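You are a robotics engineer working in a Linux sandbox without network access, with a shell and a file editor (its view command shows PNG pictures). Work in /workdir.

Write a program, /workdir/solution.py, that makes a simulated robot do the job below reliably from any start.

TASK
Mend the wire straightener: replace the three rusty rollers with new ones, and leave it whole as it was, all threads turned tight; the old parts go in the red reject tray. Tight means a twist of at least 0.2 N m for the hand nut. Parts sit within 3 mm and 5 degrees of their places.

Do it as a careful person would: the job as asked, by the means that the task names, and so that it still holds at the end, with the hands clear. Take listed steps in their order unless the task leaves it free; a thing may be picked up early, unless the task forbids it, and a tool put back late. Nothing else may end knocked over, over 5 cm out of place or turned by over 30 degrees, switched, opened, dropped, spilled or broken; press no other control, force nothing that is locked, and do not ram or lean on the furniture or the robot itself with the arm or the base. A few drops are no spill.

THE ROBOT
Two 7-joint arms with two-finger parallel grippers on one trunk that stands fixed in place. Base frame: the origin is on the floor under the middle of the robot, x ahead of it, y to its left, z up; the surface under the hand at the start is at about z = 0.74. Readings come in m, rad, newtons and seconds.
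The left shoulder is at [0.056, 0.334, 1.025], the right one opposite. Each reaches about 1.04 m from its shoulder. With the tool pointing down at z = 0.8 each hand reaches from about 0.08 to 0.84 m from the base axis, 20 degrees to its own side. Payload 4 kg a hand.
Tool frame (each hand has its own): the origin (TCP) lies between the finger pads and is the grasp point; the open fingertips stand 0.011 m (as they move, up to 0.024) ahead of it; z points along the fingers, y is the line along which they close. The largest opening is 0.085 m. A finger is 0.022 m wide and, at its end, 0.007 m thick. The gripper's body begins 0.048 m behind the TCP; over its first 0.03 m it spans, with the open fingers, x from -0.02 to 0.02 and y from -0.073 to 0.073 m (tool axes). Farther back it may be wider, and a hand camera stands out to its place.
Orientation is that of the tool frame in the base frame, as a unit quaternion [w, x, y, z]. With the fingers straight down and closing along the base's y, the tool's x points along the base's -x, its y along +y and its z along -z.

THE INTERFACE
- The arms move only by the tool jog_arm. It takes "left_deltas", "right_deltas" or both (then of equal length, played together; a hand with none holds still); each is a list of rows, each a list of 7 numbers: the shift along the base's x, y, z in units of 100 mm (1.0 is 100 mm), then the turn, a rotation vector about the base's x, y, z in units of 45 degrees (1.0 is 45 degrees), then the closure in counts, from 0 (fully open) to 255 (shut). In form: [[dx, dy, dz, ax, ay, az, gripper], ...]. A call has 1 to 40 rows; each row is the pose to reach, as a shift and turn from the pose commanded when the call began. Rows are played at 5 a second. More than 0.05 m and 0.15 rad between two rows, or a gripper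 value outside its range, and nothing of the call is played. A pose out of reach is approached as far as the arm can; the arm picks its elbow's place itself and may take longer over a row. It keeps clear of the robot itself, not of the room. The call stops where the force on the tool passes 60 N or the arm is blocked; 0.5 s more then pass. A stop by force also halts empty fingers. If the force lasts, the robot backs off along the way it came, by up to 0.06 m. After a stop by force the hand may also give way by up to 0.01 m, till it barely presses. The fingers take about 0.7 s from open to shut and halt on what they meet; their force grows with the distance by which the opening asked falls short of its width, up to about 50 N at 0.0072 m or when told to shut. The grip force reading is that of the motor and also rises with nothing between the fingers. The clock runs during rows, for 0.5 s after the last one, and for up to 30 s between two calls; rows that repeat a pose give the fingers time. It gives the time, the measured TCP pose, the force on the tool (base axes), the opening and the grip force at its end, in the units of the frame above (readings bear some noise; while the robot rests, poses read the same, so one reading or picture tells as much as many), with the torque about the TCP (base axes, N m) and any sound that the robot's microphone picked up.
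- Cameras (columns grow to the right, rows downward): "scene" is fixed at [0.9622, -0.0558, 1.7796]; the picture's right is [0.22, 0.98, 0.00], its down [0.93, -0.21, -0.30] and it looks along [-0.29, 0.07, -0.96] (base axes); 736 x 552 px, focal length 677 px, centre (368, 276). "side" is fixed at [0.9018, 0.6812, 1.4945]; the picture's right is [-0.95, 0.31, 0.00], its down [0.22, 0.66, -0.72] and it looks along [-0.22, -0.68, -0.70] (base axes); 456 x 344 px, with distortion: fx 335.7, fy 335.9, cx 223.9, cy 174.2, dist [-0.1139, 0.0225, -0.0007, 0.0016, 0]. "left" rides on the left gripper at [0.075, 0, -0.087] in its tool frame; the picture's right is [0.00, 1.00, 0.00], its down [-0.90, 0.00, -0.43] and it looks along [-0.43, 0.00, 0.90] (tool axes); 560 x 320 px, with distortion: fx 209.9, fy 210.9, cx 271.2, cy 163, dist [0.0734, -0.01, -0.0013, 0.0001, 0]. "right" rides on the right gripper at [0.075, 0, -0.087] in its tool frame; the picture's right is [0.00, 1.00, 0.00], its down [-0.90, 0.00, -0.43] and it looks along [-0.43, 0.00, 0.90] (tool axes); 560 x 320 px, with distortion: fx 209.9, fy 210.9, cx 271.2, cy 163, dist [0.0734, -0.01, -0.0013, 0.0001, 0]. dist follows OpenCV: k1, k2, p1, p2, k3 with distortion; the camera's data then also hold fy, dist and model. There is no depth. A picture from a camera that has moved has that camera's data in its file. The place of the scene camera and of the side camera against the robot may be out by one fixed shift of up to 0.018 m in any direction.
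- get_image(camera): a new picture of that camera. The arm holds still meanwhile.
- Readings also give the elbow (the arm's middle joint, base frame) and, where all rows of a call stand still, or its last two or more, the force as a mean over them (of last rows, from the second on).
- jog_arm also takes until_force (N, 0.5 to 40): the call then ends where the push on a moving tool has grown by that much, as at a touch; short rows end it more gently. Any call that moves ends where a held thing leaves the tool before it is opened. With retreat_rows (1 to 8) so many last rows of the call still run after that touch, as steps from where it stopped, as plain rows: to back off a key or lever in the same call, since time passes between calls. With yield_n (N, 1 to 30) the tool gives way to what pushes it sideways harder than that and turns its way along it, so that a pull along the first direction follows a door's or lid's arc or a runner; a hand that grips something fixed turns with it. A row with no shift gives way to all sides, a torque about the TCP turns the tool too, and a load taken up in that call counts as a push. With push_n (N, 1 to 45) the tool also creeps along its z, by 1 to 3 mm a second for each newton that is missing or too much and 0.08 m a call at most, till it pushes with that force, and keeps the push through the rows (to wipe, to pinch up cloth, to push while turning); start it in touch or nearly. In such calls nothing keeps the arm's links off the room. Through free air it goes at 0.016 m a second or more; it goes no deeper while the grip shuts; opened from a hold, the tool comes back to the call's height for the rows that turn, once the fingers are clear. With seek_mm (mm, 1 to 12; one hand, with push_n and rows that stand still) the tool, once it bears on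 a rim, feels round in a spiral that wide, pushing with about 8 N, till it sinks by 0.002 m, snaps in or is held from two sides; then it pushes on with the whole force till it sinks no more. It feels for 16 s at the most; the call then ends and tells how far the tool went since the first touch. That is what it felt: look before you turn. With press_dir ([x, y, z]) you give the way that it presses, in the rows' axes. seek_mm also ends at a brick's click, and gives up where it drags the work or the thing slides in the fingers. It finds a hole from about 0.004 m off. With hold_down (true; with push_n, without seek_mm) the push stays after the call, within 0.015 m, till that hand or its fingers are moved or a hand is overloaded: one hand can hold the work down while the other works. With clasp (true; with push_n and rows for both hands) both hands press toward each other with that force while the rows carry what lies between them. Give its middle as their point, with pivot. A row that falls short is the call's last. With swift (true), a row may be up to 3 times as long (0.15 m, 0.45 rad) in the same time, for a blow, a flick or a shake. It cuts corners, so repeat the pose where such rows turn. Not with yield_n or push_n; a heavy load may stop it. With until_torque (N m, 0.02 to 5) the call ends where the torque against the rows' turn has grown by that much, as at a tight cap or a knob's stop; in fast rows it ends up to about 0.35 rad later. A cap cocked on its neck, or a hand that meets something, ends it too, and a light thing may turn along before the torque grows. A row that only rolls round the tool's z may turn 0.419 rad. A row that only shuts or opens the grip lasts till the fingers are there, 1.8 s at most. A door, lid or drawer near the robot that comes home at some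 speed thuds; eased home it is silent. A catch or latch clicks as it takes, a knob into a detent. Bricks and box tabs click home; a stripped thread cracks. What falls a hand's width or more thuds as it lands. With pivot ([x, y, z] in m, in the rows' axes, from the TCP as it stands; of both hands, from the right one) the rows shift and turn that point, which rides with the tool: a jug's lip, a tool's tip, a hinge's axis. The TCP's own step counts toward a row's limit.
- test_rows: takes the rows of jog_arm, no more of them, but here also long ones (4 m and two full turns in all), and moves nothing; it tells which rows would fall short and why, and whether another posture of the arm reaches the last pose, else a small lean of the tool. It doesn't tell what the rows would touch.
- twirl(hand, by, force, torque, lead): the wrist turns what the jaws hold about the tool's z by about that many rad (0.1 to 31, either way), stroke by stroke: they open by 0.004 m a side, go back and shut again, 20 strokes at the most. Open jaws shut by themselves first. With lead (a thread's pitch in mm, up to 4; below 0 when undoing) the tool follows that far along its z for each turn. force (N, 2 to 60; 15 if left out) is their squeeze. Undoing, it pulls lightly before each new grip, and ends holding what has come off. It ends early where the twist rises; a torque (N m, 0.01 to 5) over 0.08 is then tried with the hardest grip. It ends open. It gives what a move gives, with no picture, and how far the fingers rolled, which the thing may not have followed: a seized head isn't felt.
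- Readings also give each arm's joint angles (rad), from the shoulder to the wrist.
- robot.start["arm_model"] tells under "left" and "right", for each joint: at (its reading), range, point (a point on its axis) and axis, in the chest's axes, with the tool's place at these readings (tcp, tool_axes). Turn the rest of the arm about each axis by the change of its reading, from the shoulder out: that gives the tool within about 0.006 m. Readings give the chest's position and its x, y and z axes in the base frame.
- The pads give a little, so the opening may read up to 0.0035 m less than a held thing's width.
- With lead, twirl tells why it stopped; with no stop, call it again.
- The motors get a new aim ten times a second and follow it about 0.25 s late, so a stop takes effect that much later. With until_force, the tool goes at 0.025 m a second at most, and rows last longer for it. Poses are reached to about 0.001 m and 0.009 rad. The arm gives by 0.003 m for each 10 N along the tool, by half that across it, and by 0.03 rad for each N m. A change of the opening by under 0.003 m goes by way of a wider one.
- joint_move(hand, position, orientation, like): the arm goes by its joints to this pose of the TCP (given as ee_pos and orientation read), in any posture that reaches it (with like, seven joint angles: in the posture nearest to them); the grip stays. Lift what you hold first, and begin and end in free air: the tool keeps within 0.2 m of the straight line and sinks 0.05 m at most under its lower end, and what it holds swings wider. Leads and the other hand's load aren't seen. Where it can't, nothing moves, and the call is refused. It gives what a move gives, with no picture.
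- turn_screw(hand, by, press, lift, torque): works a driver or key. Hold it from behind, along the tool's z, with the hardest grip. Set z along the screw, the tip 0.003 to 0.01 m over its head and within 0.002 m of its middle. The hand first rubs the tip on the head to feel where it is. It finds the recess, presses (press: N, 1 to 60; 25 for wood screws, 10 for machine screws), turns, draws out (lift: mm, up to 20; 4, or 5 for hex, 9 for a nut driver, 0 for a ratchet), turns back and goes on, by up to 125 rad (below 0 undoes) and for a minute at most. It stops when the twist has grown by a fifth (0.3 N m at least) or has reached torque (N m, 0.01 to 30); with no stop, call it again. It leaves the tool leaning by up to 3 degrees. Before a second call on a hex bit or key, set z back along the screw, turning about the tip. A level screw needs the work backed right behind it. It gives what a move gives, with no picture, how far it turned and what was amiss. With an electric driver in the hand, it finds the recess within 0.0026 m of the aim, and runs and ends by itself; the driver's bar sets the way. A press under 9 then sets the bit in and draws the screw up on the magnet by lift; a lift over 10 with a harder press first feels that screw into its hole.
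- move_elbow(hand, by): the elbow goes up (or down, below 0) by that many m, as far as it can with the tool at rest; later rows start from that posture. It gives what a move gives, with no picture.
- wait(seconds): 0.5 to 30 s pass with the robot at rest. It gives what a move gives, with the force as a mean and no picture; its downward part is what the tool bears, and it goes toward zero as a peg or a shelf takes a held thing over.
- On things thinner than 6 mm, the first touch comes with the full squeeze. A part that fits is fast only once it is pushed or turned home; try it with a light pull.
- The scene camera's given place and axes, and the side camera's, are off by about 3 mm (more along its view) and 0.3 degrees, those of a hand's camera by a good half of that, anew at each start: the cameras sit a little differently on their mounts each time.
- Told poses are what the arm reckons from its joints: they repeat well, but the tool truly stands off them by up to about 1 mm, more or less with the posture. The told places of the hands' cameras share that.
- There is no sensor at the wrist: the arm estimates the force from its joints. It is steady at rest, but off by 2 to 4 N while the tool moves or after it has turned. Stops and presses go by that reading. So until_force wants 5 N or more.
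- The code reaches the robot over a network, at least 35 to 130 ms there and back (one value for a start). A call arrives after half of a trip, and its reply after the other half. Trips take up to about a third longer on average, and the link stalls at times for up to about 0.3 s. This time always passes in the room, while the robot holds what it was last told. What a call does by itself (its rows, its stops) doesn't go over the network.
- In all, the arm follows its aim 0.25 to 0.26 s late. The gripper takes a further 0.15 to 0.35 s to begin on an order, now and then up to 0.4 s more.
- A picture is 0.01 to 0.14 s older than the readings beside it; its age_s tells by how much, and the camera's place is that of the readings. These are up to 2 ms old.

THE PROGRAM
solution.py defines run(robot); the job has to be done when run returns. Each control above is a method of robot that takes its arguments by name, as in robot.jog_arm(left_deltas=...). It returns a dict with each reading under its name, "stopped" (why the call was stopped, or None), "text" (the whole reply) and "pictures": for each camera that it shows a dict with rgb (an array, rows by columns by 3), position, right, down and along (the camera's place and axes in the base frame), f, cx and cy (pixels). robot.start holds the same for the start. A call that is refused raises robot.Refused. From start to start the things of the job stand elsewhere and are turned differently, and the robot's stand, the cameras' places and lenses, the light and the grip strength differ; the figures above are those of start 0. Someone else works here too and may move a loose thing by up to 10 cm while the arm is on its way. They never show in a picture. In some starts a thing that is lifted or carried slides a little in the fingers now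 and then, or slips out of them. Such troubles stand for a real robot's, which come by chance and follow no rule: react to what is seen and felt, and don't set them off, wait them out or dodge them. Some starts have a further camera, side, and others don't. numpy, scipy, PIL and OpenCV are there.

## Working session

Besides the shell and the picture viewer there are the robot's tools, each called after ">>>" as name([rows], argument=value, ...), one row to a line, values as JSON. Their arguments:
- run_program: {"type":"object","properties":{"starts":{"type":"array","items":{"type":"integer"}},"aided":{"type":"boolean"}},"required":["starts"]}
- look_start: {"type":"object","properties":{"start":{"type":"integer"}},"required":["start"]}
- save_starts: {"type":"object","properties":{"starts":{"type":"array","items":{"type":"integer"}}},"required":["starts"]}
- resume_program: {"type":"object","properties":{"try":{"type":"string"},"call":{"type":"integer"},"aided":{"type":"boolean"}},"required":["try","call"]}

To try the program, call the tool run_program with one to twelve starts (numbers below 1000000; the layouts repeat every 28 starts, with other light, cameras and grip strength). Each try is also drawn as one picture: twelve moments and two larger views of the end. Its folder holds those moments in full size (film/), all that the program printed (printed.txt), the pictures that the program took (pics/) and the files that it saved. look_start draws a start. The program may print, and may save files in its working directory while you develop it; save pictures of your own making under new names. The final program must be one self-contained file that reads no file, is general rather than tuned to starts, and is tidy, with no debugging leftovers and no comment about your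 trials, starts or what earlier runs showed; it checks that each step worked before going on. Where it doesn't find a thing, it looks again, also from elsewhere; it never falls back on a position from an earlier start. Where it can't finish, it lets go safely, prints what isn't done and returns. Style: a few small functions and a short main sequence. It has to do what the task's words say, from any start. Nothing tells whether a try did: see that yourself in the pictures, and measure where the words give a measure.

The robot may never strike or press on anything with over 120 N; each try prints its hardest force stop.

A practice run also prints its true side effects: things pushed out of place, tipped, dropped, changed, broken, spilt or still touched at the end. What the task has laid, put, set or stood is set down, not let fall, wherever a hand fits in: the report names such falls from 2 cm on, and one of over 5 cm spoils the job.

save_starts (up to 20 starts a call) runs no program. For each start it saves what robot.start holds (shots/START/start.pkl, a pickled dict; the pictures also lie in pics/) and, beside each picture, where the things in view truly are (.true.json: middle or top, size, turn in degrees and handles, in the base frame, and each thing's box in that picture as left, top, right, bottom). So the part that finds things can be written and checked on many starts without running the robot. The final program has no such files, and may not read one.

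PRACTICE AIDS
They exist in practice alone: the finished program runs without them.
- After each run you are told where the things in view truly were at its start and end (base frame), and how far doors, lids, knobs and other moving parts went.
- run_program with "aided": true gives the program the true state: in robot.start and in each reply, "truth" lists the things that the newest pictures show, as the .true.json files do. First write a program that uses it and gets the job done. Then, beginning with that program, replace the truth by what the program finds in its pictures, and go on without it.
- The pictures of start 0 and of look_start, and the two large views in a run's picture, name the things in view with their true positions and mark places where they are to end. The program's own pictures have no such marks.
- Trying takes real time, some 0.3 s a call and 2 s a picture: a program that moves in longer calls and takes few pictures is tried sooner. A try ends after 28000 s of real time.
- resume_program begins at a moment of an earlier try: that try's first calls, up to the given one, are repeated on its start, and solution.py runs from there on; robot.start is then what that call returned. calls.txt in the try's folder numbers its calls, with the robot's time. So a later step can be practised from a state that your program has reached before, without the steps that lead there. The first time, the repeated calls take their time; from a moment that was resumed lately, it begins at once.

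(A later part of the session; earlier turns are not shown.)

```bash
cd /workdir && ls runs/013_start0; grep -v align runs/013_start0/log.txt | cut -c1-230 | sed -n 25,175p
```

```text
calls.txt
film
film.png
log.txt
pics
printed.txt
rec.pkl
solution.py
23 t53 r61 R survey<<module> PIC
    spot sheet True [490.6 184.3 740. ] err None
    spot tray True [679.3 350.5 739.5] err None
    spot board True [ 700.1 -211.1  740.1] err None
    spot roller True [ 599.2 -119.3  740. ] err [ 0.2 -1.3 -0.   0.   0.   0. ]
    spot roller True [ 690.5 -340.2  740. ] err [-0.5 -2.2 -0.   0.   0.   0. ]
    spot roller True [ 876.1 -224.3  740. ] err [ 1.1 -1.3 -0.   0.   0.   0. ]
== STEP unscrew nut 16 call 23
24 t53 r66 S notice_changes<take_apart<<module> PIC
25 t61 r71 R travel<unscrew<take_apart n16  [785.4 -24.9 877.9] w85.3 F [-1.7 -1.3  2.6] Tz -0.14 
26 t61 r72 R unscrew<take_apart<<module> PIC
27 t64 r76 R unscrew<take_apart<<module> n10 {'until_force': 15} [786.2 -25.2 827.6] w37.2 F [1.3 0.6 1.1] Tz -0.20 
28 t66 r77 R turn<unscrew<take_apart n8  [787.5 -16.8 827.5] w37.2 F [ 2.9 -1.2 -1.1] Tz -0.24 
29 t68 r82 R grip<turn<unscrew n1  [787.2 -17.5 828.1] w25.6 F [ 1.7 -1.8  0.3] Tz -0.34 
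30 t71 r101 R turn<unscrew<take_apart n15  [792.6 -29.6 829.1] w25.2 F [-0.3  0.7  1.3] Tz 0.15 
31 t73 r105 R grip<turn<unscrew n1  [793.2 -29.8 827.7] w36.8 F [ 2.8  1.8 -0.2] Tz 0.16 
32 t76 r108 R turn<unscrew<take_apart n15  [787.9 -16.8 828.3] w36.8 F [ 1.3 -2.5  0.3] Tz 0.03 
33 t78 r112 R grip<turn<unscrew n1  [787.  -17.2 828.3] w26.7 F [-1.5 -4.   0.8] Tz -0.26 
34 t81 r133 R turn<unscrew<take_apart n15  [792.4 -29.8 829.1] w26.7 F [-0.3 -0.5 -0.8] Tz 0.13 
35 t83 r136 R grip<turn<unscrew n1  [792.9 -30.  828.8] w36.4 F [ 2.9 -0.2 -0.5] Tz 0.06 
36 t86 r139 R turn<unscrew<take_apart n15  [787.8 -17.1 828.5] w36.4 F [ 1.6 -3.  -0.6] Tz 0.06 
37 t88 r144 R grip<turn<unscrew n1  [787.9 -17.5 829. ] w25.2 F [ 1.3 -4.1  0.9] Tz -0.07 
38 t91 r169 R turn<unscrew<take_apart n15  [792.4 -28.9 829.7] w25.2 F [ 0.1  2.6 -0.1] Tz -0.04 
39 t93 r173 R grip<turn<unscrew n1  [793.5 -30.3 828.6] w36.8 F [ 2.6  0.7 -1.6] Tz 0.18 
40 t96 r177 R turn<unscrew<take_apart n15  [787.2 -16.4 829.5] w36.8 F [ 4.2 -1.  -0.1] Tz -0.21 
41 t98 r181 R grip<turn<unscrew n1  [787.1 -17.3 829. ] w26.7 F [ 2.9 -1.7 -0.1] Tz -0.28 
42 t102 r205 R turn<unscrew<take_apart n15  [792.5 -29.7 829.6] w26.7 F [ 0.1  0.4 -2.3] Tz 0.20 
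43 t103 r208 R grip<turn<unscrew n1  [793.3 -30.3 829.4] w36.4 F [ 2.5 -2.  -1.9] Tz 0.19 
44 t106 r213 R turn<unscrew<take_apart n15  [787.  -16.3 828.7] w36.4 F [ 3.2 -1.8 -1.4] Tz -0.10 
45 t108 r218 R grip<turn<unscrew n1  [787.  -17.2 830. ] w25.2 F [ 2.5 -3.3 -1.5] Tz -0.23 
46 t111 r244 R turn<unscrew<take_apart n15  [792.5 -29.9 830.6] w24.8 F [0.6 0.4 1.9] Tz 0.27 
47 t112 r248 R grip<turn<unscrew n1  [793.3 -30.  829.5] w36.8 F [4.3 0.4 1.4] Tz 0.28 
48 t116 r251 R turn<unscrew<take_apart n15  [787.9 -16.4 830.4] w36.8 F [ 2.2 -0.7  0.3] Tz -0.30 
49 t117 r256 R grip<turn<unscrew n1  [787.4 -17.7 829.3] w26.7 F [ 3.7 -1.2  0.8] Tz -0.41 
50 t121 r280 R turn<unscrew<take_apart n15  [792.5 -29.3 829.9] w26.7 F [ 0.4  3.3 -1.4] Tz 0.26 
51 t122 r284 R grip<turn<unscrew n1  [793.1 -30.4 830. ] w36.4 F [2.7 2.4 0.9] Tz 0.27 
52 t126 r288 R turn<unscrew<take_apart n15  [787.5 -16.7 829.9] w36.4 F [ 2.  -0.9 -1. ] Tz -0.32 
53 t127 r294 R grip<turn<unscrew n1  [787.3 -17.4 830.2] w25.2 F [-0.1 -1.8  0.4] Tz 0.05 
54 t131 r319 R turn<unscrew<take_apart n15  [792.5 -29.6 830.9] w25.2 F [ 1.3  2.2 -0.2] Tz 0.17 
55 t132 r322 R grip<turn<unscrew n1  [793.3 -29.9 830.5] w36.8 F [ 3.3  1.6 -0.5] Tz 0.25 
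56 t136 r326 R turn<unscrew<take_apart n15  [787.5 -16.9 830.8] w36.8 F [ 1.4 -3.3 -0.4] Tz 0.05 
57 t137 r331 R grip<turn<unscrew n1  [787.2 -17.  831.2] w26.7 F [-0.2 -1.6 -0.1] Tz -0.12 
58 t141 r353 R turn<unscrew<take_apart n15  [792.4 -30.2 831.7] w26.7 F [-2.4  0.3 -0.5] Tz -0.16 
59 t142 r356 R grip<turn<unscrew n1  [793.4 -30.2 830.4] w36.8 F [ 1.2  1.5 -1.1] Tz 0.16 
60 t145 r360 R turn<unscrew<take_apart n15  [787.4 -16.9 831.4] w36.8 F [ 2.5 -1.1 -0.4] Tz -0.29 
61 t147 r365 R grip<turn<unscrew n1  [787.3 -17.5 831.4] w25.2 F [ 1.9 -1.4 -1.3] Tz -0.21 
62 t150 r387 R turn<unscrew<take_apart n15  [792.7 -29.6 832.1] w25.2 F [1.1 1.9 0.6] Tz 0.24 
63 t152 r390 R grip<turn<unscrew n1  [793.2 -30.5 831.7] w36.8 F [ 3.3  1.5 -1.4] Tz 0.31 
64 t155 r395 R turn<unscrew<take_apart n15  [787.7 -16.7 832.1] w36.8 F [-0.7 -2.8  0.7] Tz 0.17 
65 t157 r400 R grip<turn<unscrew n1  [787.5 -17.4 831.4] w26.7 F [-1.7 -4.2  1.3] Tz 0.17 
66 t160 r421 R turn<unscrew<take_apart n15  [792.5 -29.3 832.4] w26.7 F [ 0.5  0.8 -0.8] Tz 0.13 
67 t162 r424 R grip<turn<unscrew n1  [793.1 -29.9 832.1] w36.4 F [ 2.1  0.7 -0.9] Tz 0.11 
68 t165 r428 R turn<unscrew<take_apart n15  [786.7 -16.8 832.2] w36.4 F [ 1.2 -1.3 -0.5] Tz -0.13 
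69 t166 r433 R grip<turn<unscrew n1  [786.8 -17.1 832.1] w25.2 F [-0.1 -2.3 -0.1] Tz -0.13 
70 t170 r456 R turn<unscrew<take_apart n15  [792.3 -30.  832.9] w25.2 F [-0.2  1.3 -0.3] Tz 0.19 
71 t171 r461 R grip<turn<unscrew n1  [792.7 -29.8 832.4] w36.8 F [ 2.7  0.9 -1. ] Tz 0.17 
72 t175 r464 R turn<unscrew<take_apart n15  [787.5 -17.  831.6] w36.8 F [ 0.6 -2.1  0.7] Tz -0.17 
73 t176 r469 R grip<turn<unscrew n1  [787.3 -17.3 831.7] w26.7 F [-0.5 -3.1  1.1] Tz -0.17 
74 t180 r490 R turn<unscrew<take_apart n15  [792.4 -29.3 832.7] w26.7 F [ 0.2 -0.9 -0.4] Tz 0.31 
75 t181 r493 R grip<turn<unscrew n1  [793.2 -29.5 832.6] w36.4 F [ 2.6  0.3 -0.6] Tz 0.30 
76 t185 r497 R turn<unscrew<take_apart n15  [787.5 -16.9 832.4] w36.4 F [ 1.  -1.6 -0.4] Tz -0.01 
77 t186 r501 R grip<turn<unscrew n1  [787.3 -17.7 833.4] w25.2 F [ 0.8 -2.4 -0.3] Tz -0.02 
78 t190 r525 R turn<unscrew<take_apart n15  [792.7 -29.5 833.9] w25.2 F [ 2.1  1.9 -0.4] Tz 0.13 
79 t191 r528 R grip<turn<unscrew n1  [793.1 -30.3 832.8] w36.8 F [ 2.5  0.4 -1. ] Tz 0.19 
80 t195 r532 R turn<unscrew<take_apart n15  [787.2 -16.8 833.4] w36.8 F [ 2.8 -2.1  1.5] Tz -0.13 
81 t196 r537 R grip<turn<unscrew n1  [787.  -17.2 833.5] w26.7 F [ 1.3 -1.9  0.8] Tz -0.28 
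82 t200 r558 R turn<unscrew<take_apart n15  [792.5 -29.8 834. ] w26.7 F [-0.1 -0.2 -0.8] Tz 0.39 
83 t201 r562 R grip<turn<unscrew n1  [793.4 -30.2 833.8] w36.4 F [ 2.2  0.5 -2.1] Tz 0.32 
84 t205 r566 R turn<unscrew<take_apart n15  [787.1 -16.3 833. ] w36.4 F [ 1.8 -2.4 -1. ] Tz -0.24 
85 t206 r570 R grip<turn<unscrew n1  [787.4 -17.3 833. ] w25.2 F [ 0.7 -3.4 -0.3] Tz -0.03 
86 t209 r593 R turn<unscrew<take_apart n15  [792.5 -29.4 833.9] w25.2 F [-0.3 -0.3 -2. ] Tz 0.00 
87 t210 r597 R grip<turn<unscrew n1  [793.2 -30.2 834. ] w36.8 F [ 1.3  1.1 -1.8] Tz 0.10 
88 t214 r600 R turn<unscrew<take_apart n15  [787.1 -16.4 832.9] w36.8 F [ 2.5  0.8 -0.3] Tz -0.36 
89 t216 r604 R grip<turn<unscrew n1  [787.1 -17.1 834.5] w26.7 F [ 0.3 -0.2  0.9] Tz -0.27 
90 t219 r625 R turn<unscrew<take_apart n15  [792.5 -30.1 834.9] w26.7 F [-0.1 -0.3  0.3] Tz 0.21 
91 t220 r629 R grip<turn<unscrew n1  [792.9 -30.2 833.8] w36.4 F [ 2.2  0.  -2.2] Tz -0.03 
92 t224 r633 R turn<unscrew<take_apart n15  [787.3 -16.5 833.9] w36.8 F [ 2.8 -1.6 -1.7] Tz -0.24 
93 t225 r636 R grip<turn<unscrew n1  [786.9 -17.2 834.5] w25.2 F [ 1.7 -3.5 -0.1] Tz -0.32 
94 t229 r660 R turn<unscrew<take_apart n15  [792.4 -30.  835.2] w25.2 F [-0.9  1.3  1.5] Tz 0.14 
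95 t230 r665 R rise<comes_off<unscrew n1  [792.4 -29.9 835.2] w25.2 F [-2.2  1.9 -0.4] Tz -0.07 
96 t230 r668 R rise<comes_off<unscrew n1  [792.5 -29.9 835.3] w25.2 F [-1.8  2.  -5.1] Tz -0.14 
97 t231 r672 R rise<comes_off<unscrew n1  [792.5 -29.9 835.3] w25.2 F [-0.6  2.4 -6.8] Tz -0.18 
98 t232 r677 R comes_off<unscrew<take_apart n1  [792.5 -29.9 835.3] w25.2 F [-3.9  1.   1.5] Tz -0.19 
99 t234 r684 R grip<turn<unscrew n1  [792.9 -29.7 835.6] w36.8 F [ 1.6 -0.7  0.5] Tz 0.04 
100 t237 r688 R turn<unscrew<take_apart n15  [787.  -17.  834.1] w36.8 F [ 1.6 -2.8  0. ] Tz -0.04 
101 t239 r695 R grip<turn<unscrew n1  [787.  -17.1 833.6] w26.7 F [ 1.2 -1.5 -1.8] Tz -0.13 
102 t243 r718 R turn<unscrew<take_apart n15  [792.3 -29.9 834.5] w26.7 F [ 4.3  0.9 -5.6] Tz 0.25 
103 t244 r722 R rise<comes_off<unscrew n1  [792.3 -29.9 834.5] w26.7 F [ 4.5  0.5 -6.7] Tz 0.24 
104 t244 r727 R rise<comes_off<unscrew n1  [792.3 -29.9 834.5] w26.7 F [ 6.2  0.5 -8.2] Tz 0.28 
105 t245 r731 R rise<comes_off<unscrew n1  [792.3 -29.9 834.5] w26.7 F [ 7.6  0.8 -8.9] Tz 0.24 
106 t246 r735 R rise<comes_off<unscrew n1  [792.3 -29.9 834.5] w26.7 F [ 8.9  1.3 -9. ] Tz 0.25 
107 t247 r739 R rise<unscrew<take_apart n1  [792.4 -29.9 834.6] w26.7 F [ 13.8   3.  -10.6] Tz 0.21 
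108 t247 r740 S notice_changes<set_down<unscrew PIC
109 t253 r787 R travel<carry_over<set_down n14  [687.7 -82.8 835.3] w25.2 F [  5.7 -23.1  23.5] Tz -0.16 
110 t253 r788 R set_down<unscrew<take_apart PIC
111 t254 r796 R set_down<unscrew<take_apart n3  [688.4 -82.8 825.6] w24.8 F [ 2.5 -1.2 -3.3] Tz 0.00 STOP stopped in row 3 (right hand): the force on the tool passed its limit at 69 N (the readings are from after the
112 t256 r803 R rise<lower<set_down n11 {'until_force': 8} [688.4 -82.9 825.6] w24.8 F [-1.8 -1.3 -2. ] Tz -0.14 STOP stopped in row 3 (right hand): the force on the tool changed by as much as was asked; the commanded pose now l
113 t257 r811 R rise<set_down<unscrew n3  [686.6 -83.5 826.2] w24.8 F [  8.7   0.8 -23.6] Tz 0.02 
114 t257 r813 S notice_changes<set_down<unscrew PIC
    spot body True [661.4  59.7 740.1] err [ 0.4 -0.2  0.6  0.4  0.1  0. ]
115 t265 r861 R travel<carry_over<set_down n7  [761.9 -63.  826.8] w25.2 F [-8.8 -4.5 -3.9] Tz -0.12 STOP stopped in row 7 (right hand): the arm was blocked (hand on something outside); the commanded pose is now the 
== RETRY STEP Trouble('the right arm was stopped on its way (stopped in row 7 (right hand): the arm was blocked (hand on something outside); the commanded pose is now the measured one)')
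116 t265 r862 S notice_changes<set_down<empty_hands PIC
    spot body True [698.3  68.3 740.2] err [ 0.3 -0.7  0.7  0.5  0.   0. ]
117 t271 r904 R travel<carry_over<set_down n4  [762.7 -63.9 827.2] w25.2 F [-12.6  -2.5  -3. ] Tz -0.11 STOP stopped in row 4 (right hand): the force on the tool passed its limit at 85 N (the readings are from after the
== RETRY STEP Trouble('the right arm was stopped on its way (stopped in row 4 (right hand): the force on the tool passed its limit at 85 N (the readings are from after the stop); the commanded pose is now the measured one)')
118 t271 r906 S notice_changes<set_down<empty_hands PIC
119 t275 r926 R travel<carry_over<set_down n4  [763.1 -63.6 827.1] w25.2 F [-10.1  -3.1  -2.8] Tz -0.15 STOP stopped in row 3 (right hand): the force on the tool passed its limit at 73 N (the readings are from after the
== RETRY STEP Trouble('the right arm was stopped on its way (stopped in row 3 (right hand): the force on the tool passed its limit at 73 N (the readings are from after the stop); the commanded pose is now the measured one)')
120 t275 r927 S notice_changes<set_down<empty_hands PIC
121 t279 r951 R travel<carry_over<set_down n7  [762.6 -62.6 826.5] w25.2 F [-8.4 -3.5 -4. ] Tz -0.19 STOP stopped in row 6 (right hand): the force on the tool passed its limit at 68 N (the readings are from after the
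== RETRY STEP Trouble('the right arm was stopped on its way (stopped in row 6 (right hand): the force on the tool passed its limit at 68 N (the readings are from after the stop); the commanded pose is now the measured one)')
122 t279 r953 S notice_changes<set_down<empty_hands PIC
123 t282 r977 R travel<carry_over<set_down n6  [763.6 -63.  826.9] w25.2 F [-8.2 -1.6 -4. ] Tz -0.08 STOP stopped in row 5 (right hand): the force on the tool passed its limit at 78 N (the readings are from after the
== RETRY STEP Trouble('the right arm was stopped on its way (stopped in row 5 (right hand): the force on the tool passed its limit at 78 N (the readings are from after the stop); the commanded pose is now the measured one)')
124 t282 r979 S notice_changes<set_down<empty_hands PIC
125 t286 r1004 R travel<carry_over<set_down n6  [763.4 -62.8 826.6] w25.2 F [-8.5 -2.5 -4.4] Tz -0.05 STOP stopped in row 5 (right hand): the force on the tool passed its limit at 76 N (the readings are from after the
126 t286 r1006 S notice_changes<set_down<empty_hands PIC
127 t290 r1029 R travel<carry_over<set_down n7  [764.4 -62.7 827.3] w25.6 F [-7.8 -2.2 -3.7] Tz -0.35 STOP stopped in row 4 (right hand): the force on the tool passed its limit at 73 N (the readings are from after the
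128 t291 r1038 R rise<lower<give_up n23 {'until_force': 8} [764.4 -62.7 827.3] w25.6 F [-6.3 -2.1 -3.7] Tz 0.22 STOP stopped in row 3 (right hand): the force on the tool changed by as much as was asked; the commanded pose now l
129 t293 r1044 R grip<let_go<give_up n1  [764.8 -63.1 825.7] w36.8 F [ 0.7 -1.1  0.1] Tz 0.31 
130 t295 r1045 R rise<let_go<give_up n4  [766.3 -63.9 875.6] w36.8 F [ 0.7  1.  -1.2] Tz 0.13 
131 t296 r1046 R grip<let_go<give_up n1  [766.1 -64.  875.4] w85.3 F [ 1.2  0.3 -1.3] Tz 0.10 
132 t296 r1047 R let_go<give_up<<module> PIC
133 t300 r1051 R travel<go_home<give_up n15  [ 552.  -501.3 1101.6] w85.3 F [1.  0.1 0.2] Tz 0.27 
END real 1051
```

```bash
cd /workdir && for d in runs/013_*; do echo $d; grep -B1 -A1 "comes_off" $d/log.txt | grep -v "^--" | sed -e 's/t[0-9]* r[0-9]* //' -e 's/<unscrew<take_apart//' -e 's/<unscrew//' | cut -c1-90; done | head -150; grep -B3 -A3 comes_off runs/009_start1/log.txt runs/009_start14/log.txt | cut -c1-150 | head -50
```

```text
runs/013_start0
94 R turn n15  [792.4 -30.  835.2] w25.2 F [-0.9  1.3  1.5] Tz 0.14 
95 R rise<comes_off n1  [792.4 -29.9 835.2] w25.2 F [-2.2  1.9 -0.4] Tz -0.07 
96 R rise<comes_off n1  [792.5 -29.9 835.3] w25.2 F [-1.8  2.  -5.1] Tz -0.14 
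97 R rise<comes_off n1  [792.5 -29.9 835.3] w25.2 F [-0.6  2.4 -6.8] Tz -0.18 
98 R comes_off n1  [792.5 -29.9 835.3] w25.2 F [-3.9  1.   1.5] Tz -0.19 
99 R grip<turn n1  [792.9 -29.7 835.6] w36.8 F [ 1.6 -0.7  0.5] Tz 0.04 
102 R turn n15  [792.3 -29.9 834.5] w26.7 F [ 4.3  0.9 -5.6] Tz 0.25 
103 R rise<comes_off n1  [792.3 -29.9 834.5] w26.7 F [ 4.5  0.5 -6.7] Tz 0.24 
104 R rise<comes_off n1  [792.3 -29.9 834.5] w26.7 F [ 6.2  0.5 -8.2] Tz 0.28 
105 R rise<comes_off n1  [792.3 -29.9 834.5] w26.7 F [ 7.6  0.8 -8.9] Tz 0.24 
106 R rise<comes_off n1  [792.3 -29.9 834.5] w26.7 F [ 8.9  1.3 -9. ] Tz 0.25 
107 R rise n1  [792.4 -29.9 834.6] w26.7 F [ 13.8   3.  -10.6] Tz 0.21 
runs/013_start1
50 R turn n14  [ 691.9 -174.8  832.3] w25.2 F [ 1.6 -0.5 -2.3] Tz -0.13 
51 R rise<comes_off n1  [ 691.9 -174.8  832.4] w25.2 F [ 3.1 -0.3 -8.6] Tz -0.12 
52 R rise<comes_off n1  [ 691.9 -174.8  832.4] w25.2 F [  3.5   0.  -13.2] Tz -0.11 
53 R comes_off n1  [ 691.9 -174.8  832.3] w25.2 F [ 1.  -0.9 -6.8] Tz -0.12 
54 R grip<turn n1  [ 691.9 -174.9  831.1] w36.7 F [ 0.6 -0.5 -0.4] Tz -0.02 
57 R turn n14  [ 692.8 -175.   834.2] w25.9 F [ 0.  -1.1 -1.2] Tz -0.11 
58 R rise<comes_off n1  [ 692.6 -174.6  836.2] w25.9 F [ 0.5 -1.6 -2.1] Tz -0.20 
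59 R rise<comes_off n1  [ 692.  -174.9  838.4] w25.9 F [ 1.  -1.6 -1.8] Tz -0.22 
60 R rise<comes_off n1  [ 691.7 -174.6  841.7] w25.9 F [ 0.6 -0.9 -2.4] Tz -0.25 
61 R rise<comes_off n1  [ 692.  -174.7  844. ] w25.9 F [ 0.5 -1.4 -2.7] Tz -0.23 
62 R rise n1  [ 692.1 -174.8  854. ] w25.9 F [ 0.6 -0.1 -2.4] Tz -0.19 
99 L turn n14  [558.7  82.7 833.4] w25.2 F [-3.1 -2.3 -0.2] Tz -0.12 
100 L rise<comes_off n1  [558.8  82.7 833.4] w25.2 F [-1.4 -2.7 -4.1] Tz -0.10 
101 L rise<comes_off n1  [558.8  82.7 833.4] w25.2 F [-0.2 -2.7 -8.9] Tz -0.19 
102 L comes_off n1  [558.8  82.7 833.4] w25.2 F [-2.2 -2.   0.2] Tz -0.25 
103 L grip<turn n1  [559.2  83.4 833.3] w37.1 F [-0.5  1.8  1.8] Tz -0.16 
106 L turn n14  [559.1  82.9 835.3] w25.2 F [-0.3  0.6  1.3] Tz -0.14 
107 L rise<comes_off n1  [558.8  83.2 836.7] w25.2 F [-0.6  1.2  0. ] Tz -0.23 
108 L rise<comes_off n1  [559.   82.9 839.3] w25.2 F [-0.6  0.2 -1.5] Tz -0.15 
109 L rise<comes_off n1  [558.7  83.  841.7] w25.2 F [-0.5  0.4  0. ] Tz -0.27 
110 L rise<comes_off n1  [558.8  83.1 844.3] w25.2 F [-0.6  0.4  0.4] Tz -0.27 
111 L rise n1  [559.2  83.5 854.2] w25.2 F [-1.   0.5  0.4] Tz -0.31 
runs/013_start14
50 R turn n14  [ 553.  -171.5  833.8] w26.4 F [ 1.8  1.  -1.5] Tz -0.83 
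51 R rise<comes_off n1  [ 553.  -171.5  833.9] w26.4 F [ 2.7  1.9 -5.3] Tz -0.86 
52 R rise<comes_off n1  [ 553.  -171.5  833.9] w26.4 F [  3.6   2.2 -13.7] Tz -0.89 
53 R comes_off n1  [ 553.  -171.5  833.8] w26.4 F [ 0.6  0.8 -0.5] Tz -0.84 
54 R grip<turn n1  [ 552.6 -170.7  833.8] w37.2 F [ 1.   0.  -0.6] Tz -0.84 
57 R turn n14  [ 552.8 -172.   834.5] w26.9 F [0.6 0.6 0.2] Tz -0.73 
58 R rise<comes_off n1  [ 552.3 -171.6  836.8] w26.9 F [ 1.2  2.4 -2.3] Tz -0.87 
59 R rise<comes_off n1  [ 552.1 -171.4  839.3] w26.9 F [ 2.1  1.6 -2.1] Tz -0.96 
60 R rise<comes_off n1  [ 553.1 -171.7  842.3] w26.9 F [ 2.   1.5 -2.9] Tz -0.90 
61 R rise<comes_off n1  [ 552.5 -171.4  844.8] w26.9 F [ 1.4  0.6 -2.2] Tz -0.93 
62 R rise n1  [ 552.4 -171.8  854.7] w26.9 F [ 3.3  1.1 -3.6] Tz -0.89 
99 L turn n14  [517.  115.2 833.2] w26.4 F [-1.5 -0.9 -0.1] Tz 0.29 
100 L rise<comes_off n1  [517.  115.1 833.2] w26.4 F [ 0.3 -1.8 -3.8] Tz 0.29 
101 L rise<comes_off n1  [517.  115.1 833.2] w26.4 F [ 1.3 -2.3 -7.8] Tz 0.30 
102 L comes_off n1  [517.  115.1 833.2] w26.4 F [-0.9 -1.3 -0.5] Tz 0.28 
103 L grip<turn n1  [516.7 116.5 833.2] w37.2 F [-1.2  1.1  1. ] Tz 0.19 
106 L turn n14  [516.9 115.8 834.2] w26.9 F [-1.   0.5 -0.3] Tz 0.18 
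107 L rise<comes_off n1  [516.8 115.8 835. ] w26.9 F [-0.8 -0.6 -1.4] Tz 0.15 
108 L rise<comes_off n1  [517.2 117.2 838.6] w26.9 F [ 0.7  2.1 -1. ] Tz 0.18 
109 L rise<comes_off n1  [517.5 116.3 841.9] w26.9 F [ 0.9  1.6 -1. ] Tz 0.08 
110 L rise<comes_off n1  [516.7 116.8 843.9] w26.9 F [ 0.8  0.9 -0.6] Tz 0.09 
111 L rise n1  [516.5 116.4 854.1] w26.9 F [ 0.5  0.9 -0.7] Tz 0.19 
runs/013_start16
50 R turn n14  [ 614.3 -218.7  832.4] w25.2 F [-5.4  0.   2. ] Tz -0.15 
51 R rise<comes_off n1  [ 614.3 -218.7  832.4] w25.2 F [-1.4  0.9 -2.8] Tz -0.15 
52 R rise<comes_off n1  [ 614.3 -218.8  832.4] w25.2 F [-1.1  1.7 -8.5] Tz -0.13 
53 R comes_off n1  [ 614.3 -218.7  832.4] w25.2 F [-3.4  0.  -1.2] Tz -0.13 
54 R grip<turn n1  [ 614.3 -218.8  832.4] w36.7 F [-0.8  1.2  4.9] Tz -0.15 
57 R turn n14  [ 614.5 -218.8  834.6] w25.2 F [-2.7  0.1  4.1] Tz -0.10 
58 R rise<comes_off n1  [ 614.7 -218.6  836.7] w25.2 F [-1.7  0.7  3.3] Tz -0.16 
59 R rise<comes_off n1  [ 614.7 -218.9  838.9] w25.2 F [-1.3  0.5  5.1] Tz -0.22 
60 R rise<comes_off n1  [ 614.4 -218.7  841.7] w25.2 F [-0.6  1.2  4.8] Tz -0.23 
61 R rise<comes_off n1  [ 614.5 -218.7  844.2] w25.2 F [-1.9  1.4  4. ] Tz -0.23 
62 R rise n1  [ 614.5 -218.6  854.7] w25.2 F [-1.1  0.2  4.2] Tz -0.27 
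99 L turn n14  [650.2  68.  832.3] w25.2 F [-0.1 -0.4 -0.5] Tz 0.18 
100 L rise<comes_off n1  [650.2  68.  832.3] w25.2 F [ 0.8 -1.  -4.8] Tz 0.17 
101 L rise<comes_off n1  [650.2  68.  832.3] w25.2 F [ 1.2 -1.2 -9.7] Tz 0.20 
102 L comes_off n1  [650.2  68.  832.3] w25.2 F [-0.3 -0.7 -0.7] Tz 0.24 
103 L grip<turn n1  [650.2  67.9 832.2] w36.7 F [ 0.3 -1.7 -0.4] Tz 0.25 
106 L turn n14  [649.8  68.  834.3] w25.2 F [-0.6  0.3 -1.4] Tz 0.10 
107 L rise<comes_off n1  [649.8  67.8 836.7] w25.2 F [-0.1  0.1 -1.4] Tz 0.16 
108 L rise<comes_off n1  [649.8  68.1 838.7] w25.2 F [ 0.1 -0.4 -1.3] Tz 0.17 
109 L rise<comes_off n1  [649.8  68.  841.5] w25.2 F [ 0.1 -0.2 -1.4] Tz 0.20 
110 L rise<comes_off n1  [649.9  67.9 843.6] w25.2 F [ 0.6 -0.2 -1.4] Tz 0.24 
111 L rise n1  [649.9  68.7 854. ] w25.2 F [ 0.  -0.4 -1.9] Tz 0.16 
runs/013_start2
78 R turn n19  [732.4 -70.3 835.6] w25.1 F [ 0.3 -0.3  1. ] Tz -0.09 
79 R rise<comes_off n1  [732.4 -70.2 835.6] w25.1 F [ 1.1  0.  -2.5] Tz -0.12 
80 R rise<comes_off n1  [732.4 -70.2 835.6] w25.1 F [ 0.8 -0.6 -8.4] Tz -0.11 
81 R comes_off n1  [732.4 -70.3 835.6] w25.1 F [-1.7 -1.7  0.7] Tz -0.08 
82 R grip<turn n1  [732.9 -70.3 836.1] w37.2 F [-0.5  1.   0.3] Tz 0.09 
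85 R turn n19  [732.4 -71.1 836.2] w26.2 F [-0.5 -0.8  1.1] Tz 0.12 
86 R rise<comes_off n1  [732.5 -71.1 836.3] w26.2 F [ 0.5 -0.9 -2.5] Tz 0.11 
87 R rise<comes_off n1  [732.5 -71.1 836.3] w26.2 F [ 1.3 -1.5 -8.4] Tz 0.10 
88 R comes_off n1  [732.5 -71.1 836.3] w26.2 F [-0.7 -2.4  0.8] Tz 0.12 
89 R grip<turn n1  [732.5 -71.1 836.5] w37.2 F [1.6 0.5 0.8] Tz 0.09 
92 R turn n19  [732.9 -71.1 836.5] w27.0 F [-2.6 -1.6  1. ] Tz -0.01 
93 R rise<comes_off n1  [732.8 -71.1 838.1] w27.0 F [-2.  -2.4  0.6] Tz -0.07 
94 R rise<comes_off n1  [732.8 -70.2 841.4] w27.0 F [ 0.  -0.7  0.5] Tz 0.00 
95 R rise<comes_off n1  [732.9 -70.2 844.2] w27.0 F [-0.5  0.   0.6] Tz -0.04 
96 R rise<comes_off n1  [733.1 -70.4 846.3] w27.0 F [-0.5 -0.3  0.4] Tz -0.08 
97 R rise n1  [732.7 -70.6 856.8] w27.0 F [-0.7 -0.8 -0.2] Tz -0.11 
134 L turn n14  [657.3 213.7 833.2] w26.2 F [-3.7  3.2 -0.2] Tz -0.09 
135 L rise<comes_off n1  [657.3 213.7 833.2] w26.2 F [-1.4  3.2 -4.5] Tz -0.06 
136 L rise<comes_off n1  [657.3 213.7 833.2] w26.2 F [-0.5  2.9 -7.7] Tz -0.07 
137 L comes_off n1  [657.3 213.7 833.2] w26.2 F [-2.   3.3 -1.5] Tz -0.05 
138 L grip<turn n1  [657.5 213.6 833.3] w37.2 F [ 1.5 -0.8  0.7] Tz 0.02 
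141 L turn n14  [657.3 213.4 835.4] w27.0 F [-4.4  2.   1.1] Tz -0.15 
142 L rise<comes_off n1  [657.6 212.9 836.2] w27.0 F [-3.2  2.  -0.8] Tz -0.16 
143 L rise<comes_off n1  [657.8 212.9 839.8] w27.0 F [-1.1 -0.2 -0.1] Tz -0.06 
144 L rise<comes_off n1  [657.2 213.  842.1] w27.0 F [-0.5 -0.5  0.5] Tz -0.09 
145 L rise<comes_off n1  [657.3 212.8 844.4] w27.0 F [-0.2 -0.6  0.5] Tz -0.04 
146 L rise n1  [656.8 212.9 854.3] w27.0 F [ 0.9 -0.2  0.7] Tz 0.04 
runs/013_start20
50 L turn n14  [698.3 197.2 833.4] w25.2 F [-4.1  6.3 -1.2] Tz 0.01 
51 L rise<comes_off n1  [698.3 197.2 833.4] w25.2 F [-2.2  6.2 -5.1] Tz 0.04 
52 L rise<comes_off n1  [698.3 197.2 833.4] w25.2 F [-0.5  5.9 -9.3] Tz 0.01 
53 L comes_off n1  [698.3 197.2 833.4] w25.2 F [-3.3  6.5 -2.9] Tz 0.01 
54 L grip<turn n1  [698.6 195.9 833.8] w37.2 F [-2.7  3.7 -1.3] Tz -0.06 
57 L turn n14  [698.6 196.8 834.1] w25.2 F [-3.4  5.2 -0.5] Tz -0.03 
58 L rise<comes_off n1  [698.4 196.5 836.5] w25.2 F [-2.1  4.2 -2. ] Tz -0.05 
59 L rise<comes_off n1  [698.2 196.5 839.1] w25.2 F [-1.9  3.3 -3.3] Tz 0.02 
60 L rise<comes_off n1  [698.3 196.3 841.2] w25.2 F [-0.9  3.1 -4.1] Tz 0.09 
61 L rise<comes_off n1  [698.1 196.5 844.6] w25.2 F [-1.6  2.5 -2.8] Tz -0.02 
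62 L rise n1  [697.7 196.7 854.1] w25.2 F [-0.3  2.5 -2.3] Tz -0.08 
99 R turn n14  [686.3 -92.  833.6] w25.6 F [ 4.6 -1.   1. ] Tz -0.18 
100 R rise<comes_off n1  [686.3 -92.  833.6] w25.6 F [ 3.2 -1.7 -1.4] Tz -0.17 
101 R rise<comes_off n1  [686.3 -92.1 833.6] w25.6 F [ 3.5 -1.7 -5.4] Tz -0.13 
102 R rise<comes_off n1  [686.3 -92.1 833.6] w25.6 F [ 4.4 -1.1 -7.9] Tz -0.19 
103 R comes_off n1  [686.3 -92.1 833.6] w25.6 F [ 1.2 -2.7  2.2] Tz -0.23 
104 R grip<turn n1  [686.2 -91.2 833.9] w37.2 F [1.5 1.2 1.9] Tz -0.22 
107 R turn n14  [686.3 -91.9 834.3] w26.0 F [ 3.2 -1.6  0.2] Tz -0.17 
108 R rise<comes_off n1  [686.3 -91.8 835.9] w26.0 F [ 3.  -1.2 -0.6] Tz -0.19 
109 R rise<comes_off n1  [686.1 -90.4 839.5] w26.0 F [ 2.5  1.3 -0.1] Tz -0.28 
110 R rise<comes_off n1  [685.5 -91.3 842. ] w26.0 F [ 3.7  1.1 -0.9] Tz -0.30 
111 R rise<comes_off n1  [685.7 -90.9 844.1] w26.0 F [ 3.   1.6 -1.1] Tz -0.17 
112 R rise n1  [685.1 -91.  854.7] w26.0 F [ 2.5  0.9 -0.1] Tz -0.25 
runs/013_start22
50 R turn n14  [722.6 -99.1 835.1] w24.8 F [0.2 0.8 1.8] Tz 0.98 
51 R rise<comes_off n1  [722.6 -99.  835.2] w24.8 F [ 1.1  1.2 -3.2] Tz 0.92 
52 R rise<comes_off n1  [722.6 -99.  835.2] w24.8 F [ 1.5  0.7 -9.1] Tz 0.96 
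53 R comes_off n1  [722.6 -99.  835.2] w24.8 F [-1.3 -0.3 -0.5] Tz 0.94 
54 R grip<turn n1  [722.6 -99.2 834.5] w36.7 F [ 1.  -0.2  0. ] Tz 1.02 
57 R turn n14  [723.2 -99.1 835.9] w24.8 F [2.1 0.8 0.2] Tz 0.92 
58 R rise<comes_off n1  [722.4 -99.  837.7] w24.8 F [1.1 0.4 0.7] Tz 0.88 
59 R rise<comes_off n1  [723.  -98.7 841.2] w24.8 F [1.2 0.4 0.5] Tz 0.82 
60 R rise<comes_off n1  [722.8 -98.7 843.3] w24.8 F [ 1.2  0.3 -0.4] Tz 0.78 
61 R rise<comes_off n1  [722.8 -99.  845.5] w24.8 F [ 1.3  0.6 -0.2] Tz 0.86 
62 R rise n1  [722.4 -99.5 855.1] w24.8 F [ 2.  -0.2 -0.1] Tz 0.70 
99 L turn n14  [511.8  98.6 834.1] w24.8 F [ 1.7 -3.2  1.8] Tz -0.05 
100 L rise<comes_off n1  [511.8  98.6 834.1] w24.8 F [ 2.9 -1.3 -4.6] Tz -0.09 
101 L rise<comes_off n1  [511.8  98.5 834.2] w24.8 F [ 3.8 -1.6 -7.7] Tz -0.11 
102 L comes_off n1  [511.8  98.5 834.1] w24.8 F [ 2.  -0.4  2.2] Tz -0.19 
runs/009_start1/log.txt-48 t134 r280 R turn<unscrew<take_apart n14  [ 692.3 -175.3  832.2] w37.1 F [-0.5  0.  -2.2] Tz -0.12 
runs/009_start1/log.txt-49 t136 r284 R grip<turn<unscrew n1  [ 692.1 -175.   832.3] w25.5 F [-0.5  0.8 -2.5] Tz -0.12 
runs/009_start1/log.txt-50 t141 r315 R turn<unscrew<take_apart n14  [ 692.1 -174.9  833.4] w25.2 F [-0.3  1.3 -2.3] Tz -0.17 
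runs/009_start1/log.txt:51 t142 r318 R rise<comes_off<unscrew n1  [ 692.1 -174.9  833.4] w25.2 F [ 2.   1.4 -9.7] Tz -0.16 
runs/009_start1/log.txt:52 t143 r321 R rise<comes_off<unscrew n1  [ 692.1 -174.9  833.4] w25.2 F [-0.8  0.2 -2.6] Tz -0.15 
runs/009_start1/log.txt-53 t144 r324 R grip<turn<unscrew n1  [ 692.2 -174.9  833.6] w37.1 F [-1.  -0.5 -2.3] Tz -0.11 
runs/009_start1/log.txt-54 t150 r329 R turn<unscrew<take_apart n14  [ 692.6 -175.4  833.7] w37.1 F [-1.4 -0.4 -1.2] Tz -0.17 
runs/009_start1/log.txt-55 t151 r331 R grip<turn<unscrew n1  [ 692.  -175.2  832.9] w25.9 F [-1.6  0.3 -1.2] Tz -0.17 
runs/009_start1/log.txt-56 t156 r358 R turn<unscrew<take_apart n14  [ 692.3 -175.3  834.8] w25.2 F [-0.4  0.3 -2.7] Tz 0.03 
runs/009_start1/log.txt:57 t157 r361 R rise<comes_off<unscrew n1  [ 692.6 -175.5  839. ] w25.2 F [-1.4 -0.1 -2.3] Tz -0.13 
runs/009_start1/log.txt-58 t158 r362 R rise<unscrew<take_apart n2  [ 692.3 -175.3  853.7] w25.2 F [-1.  -1.1 -1.6] Tz -0.22 
runs/009_start1/log.txt-59 t158 r363 S notice_changes<set_down<unscrew PIC
runs/009_start1/log.txt-60 t166 r375 R travel<carry_over<set_down n26  [ 559.7 -179.9  786.9] w25.2 F [-0.5  0.5 -0.8] Tz 0.08 
--
runs/009_start1/log.txt-93 t253 r554 L turn<unscrew<take_apart n14  [559.6  83.3 832.7] w37.1 F [-1.3  1.1 -2.6] Tz -0.43 
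runs/009_start1/log.txt-94 t255 r557 L grip<turn<unscrew n1  [559.6  82.6 833.1] w25.5 F [-0.6 -0.5 -1.6] Tz -0.49 
runs/009_start1/log.txt-95 t260 r579 L turn<unscrew<take_apart n14  [559.5  82.  834.2] w25.2 F [-1.8  0.2 -0.9] Tz -0.02 
runs/009_start1/log.txt:96 t260 r583 L rise<comes_off<unscrew n1  [559.5  82.  834.3] w25.2 F [ 0.1 -0.4 -6.2] Tz -0.14 
runs/009_start1/log.txt:97 t261 r586 L rise<comes_off<unscrew n1  [559.5  82.  834.3] w25.2 F [-1.8 -0.4 -1.2] Tz -0.17 
runs/009_start1/log.txt-98 t263 r590 L grip<turn<unscrew n1  [559.6  83.3 834.1] w37.1 F [ 0.4  1.4 -0.4] Tz -0.21 
runs/009_start1/log.txt-99 t268 r595 L turn<unscrew<take_apart n14  [559.4  83.2 834.3] w37.1 F [ 0.   1.7 -0.9] Tz -0.36 
runs/009_start1/log.txt-100 t269 r598 L grip<turn<unscrew n1  [559.3  82.7 834. ] w25.5 F [ 1.2 -0.3 -0.4] Tz -0.30 
runs/009_start1/log.txt-101 t274 r625 L turn<unscrew<take_apart n14  [559.3  82.8 836.3] w25.2 F [-2.6 -2.8  0. ] Tz -0.29 
runs/009_start1/log.txt:102 t275 r628 L rise<comes_off<unscrew n1  [559.6  83.8 839. ] w25.2 F [-0.3  0.8 -0.8] Tz -0.13 
runs/009_start1/log.txt:103 t276 r631 L rise<comes_off<unscrew n1  [560.1  83.7 838.1] w25.2 F [-1.2  0.8  4.4] Tz -0.24 
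runs/009_start1/log.txt-104 t277 r636 L grip<turn<unscrew n1  [560.1  83.9 838.1] w37.1 F [-0.4  0.3 -0.6] Tz -0.17 
runs/009_start1/log.txt-105 jog_arm REFUSED row 1 steps farther than a row can; nothing moved
runs/009_start1/log.txt-106 t279 r641 L grip<empty_hands<empty_hands n1  [560.1  83.8 838.1] w45.1 F [-0.2  0.7 -0.6] Tz -0.13 
--
runs/009_start14/log.txt-48 t129 r249 R turn<unscrew<take_apart n14  [ 553.4 -171.   832.6] w36.7 F [-0.9 -0.9 -1.5] Tz -0.43 
runs/009_start14/log.txt-49 t130 r254 R grip<turn<unscrew n1  [ 553.1 -171.1  832.5] w26.9 F [1.3 0.3 1.2] Tz -0.40 
runs/009_start14/log.txt-50 t135 r285 R turn<unscrew<take_apart n14  [ 553.5 -171.6  833.6] w26.9 F [-0.2 -1.5 -0.4] Tz -0.70 
runs/009_start14/log.txt:51 t136 r288 R rise<comes_off<unscrew n1  [ 553.5 -171.6  833.6] w26.9 F [ 1.1 -0.1 -8.7] Tz -0.68 
runs/009_start14/log.txt:52 t137 r291 R rise<comes_off<unscrew n1  [ 553.5 -171.6  833.6] w26.9 F [-0.5 -1.6  0.2] Tz -0.69 
runs/009_start14/log.txt-53 t138 r293 R grip<turn<unscrew n1  [ 553.6 -171.6  833.8] w37.6 F [ 0.3 -0.2  0.7] Tz -0.71 
runs/009_start14/log.txt-54 t143 r297 R turn<unscrew<take_apart n14  [ 554.  -172.   833.7] w37.6 F [ 0.6 -1.4 -0.4] Tz -0.49 
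runs/009_start14/log.txt-55 t144 r300 R grip<turn<unscrew n1  [ 553.3 -171.3  833.5] w26.9 F [-0.6 -1.1 -0.3] Tz -0.47 
runs/009_start14/log.txt-56 t149 r323 R turn<unscrew<take_apart n14  [ 553.6 -172.   835.2] w26.9 F [ 2.4 -0.3 -0.4] Tz -0.70 
runs/009_start14/log.txt:57 t150 r325 R rise<comes_off<unscrew n1  [ 553.7 -171.9  839. ] w26.9 F [ 0.7 -0.8 -0.3] Tz -0.77 
runs/009_start14/log.txt-58 t151 r327 R rise<unscrew<take_apart n2  [ 553.6 -172.4  854.1] w26.9 F [ 0.2 -0.1 -2.4] Tz -0.80 
runs/009_start14/log.txt-59 t151 r328 S notice_changes<set_down<unscrew PIC
runs/009_start14/log.txt-60 t159 r341 R travel<carry_over<set_down n27  [ 559.4 -270.1  786.7] w26.9 F [ 1.8 -1.9  0.6] Tz 0.08 
--
runs/009_start14/log.txt-93 t244 r521 L turn<unscrew<take_apart n14  [517.4 116.9 832.6] w37.2 F [ 1.  -0.9 -0.7] Tz 0.48 
runs/009_start14/log.txt-94 t246 r524 L grip<turn<unscrew n1  [517.4 115.8 832.4] w26.4 F [ 1.1 -2.3 -0.8] Tz 0.42 
runs/009_start14/log.txt-95 t250 r550 L turn<unscrew<take_apart n14  [517.  115.2 833.5] w26.4 F [-3.3 -2.1 -2.2] Tz 0.28 
runs/009_start14/log.txt:96 t251 r552 L rise<comes_off<unscrew n1  [517.  115.2 833.5] w26.4 F [ -0.8  -3.6 -10.4] Tz 0.28 
runs/009_start14/log.txt:97 t252 r556 L rise<comes_off<unscrew n1  [517.  115.2 833.5] w26.4 F [-3.4 -2.6 -2.6] Tz 0.29 
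runs/009_start14/log.txt-98 t254 r562 L grip<turn<unscrew n1  [517.1 115.1 833.5] w37.2 F [-1.5  0.4 -0.4] Tz 0.21 
runs/009_start14/log.txt-99 t259 r565 L turn<unscrew<take_apart n14  [517.5 117.4 833.6] w37.2 F [ 1.3 -0.9  0.3] Tz 0.51 
```

```bash
cd /workdir && grep -n "== " runs/013_*/log.txt | grep RETRY | cut -c1-200; grep -n "STEP screw_on" runs/013_start20/log.txt
```

```text
runs/013_start0/log.txt:150:== RETRY STEP Trouble('the right arm was stopped on its way (stopped in row 7 (right hand): the arm was blocked (hand on something outside); the commanded pose is now the m
runs/013_start0/log.txt:160:== RETRY STEP Trouble('the right arm was stopped on its way (stopped in row 4 (right hand): the force on the tool passed its limit at 85 N (the readings are from after the 
runs/013_start0/log.txt:163:== RETRY STEP Trouble('the right arm was stopped on its way (stopped in row 3 (right hand): the force on the tool passed its limit at 73 N (the readings are from after the 
runs/013_start0/log.txt:166:== RETRY STEP Trouble('the right arm was stopped on its way (stopped in row 6 (right hand): the force on the tool passed its limit at 68 N (the readings are from after the 
runs/013_start0/log.txt:169:== RETRY STEP Trouble('the right arm was stopped on its way (stopped in row 5 (right hand): the force on the tool passed its limit at 78 N (the readings are from after the 
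runs/013_start16/log.txt:431:== RETRY STEP Slipped('a part slipped from the fingers')
runs/013_start20/log.txt:433:== RETRY STEP Trouble('the nut could not be turned (it is not in the fingers)')
runs/013_start20/log.txt:449:== RETRY STEP Trouble('the straightener has moved')
runs/013_start20/log.txt:463:== RETRY STEP Trouble('the straightener has moved')
runs/013_start20/log.txt:472:== RETRY STEP Trouble('the nut could not be turned (it is not in the fingers)')
runs/013_start20/log.txt:488:== RETRY STEP Trouble('the straightener has moved')
runs/013_start4/log.txt:362:== RETRY STEP Slipped('a part slipped from the fingers')
413:== STEP screw_on nut 16 call 316
```

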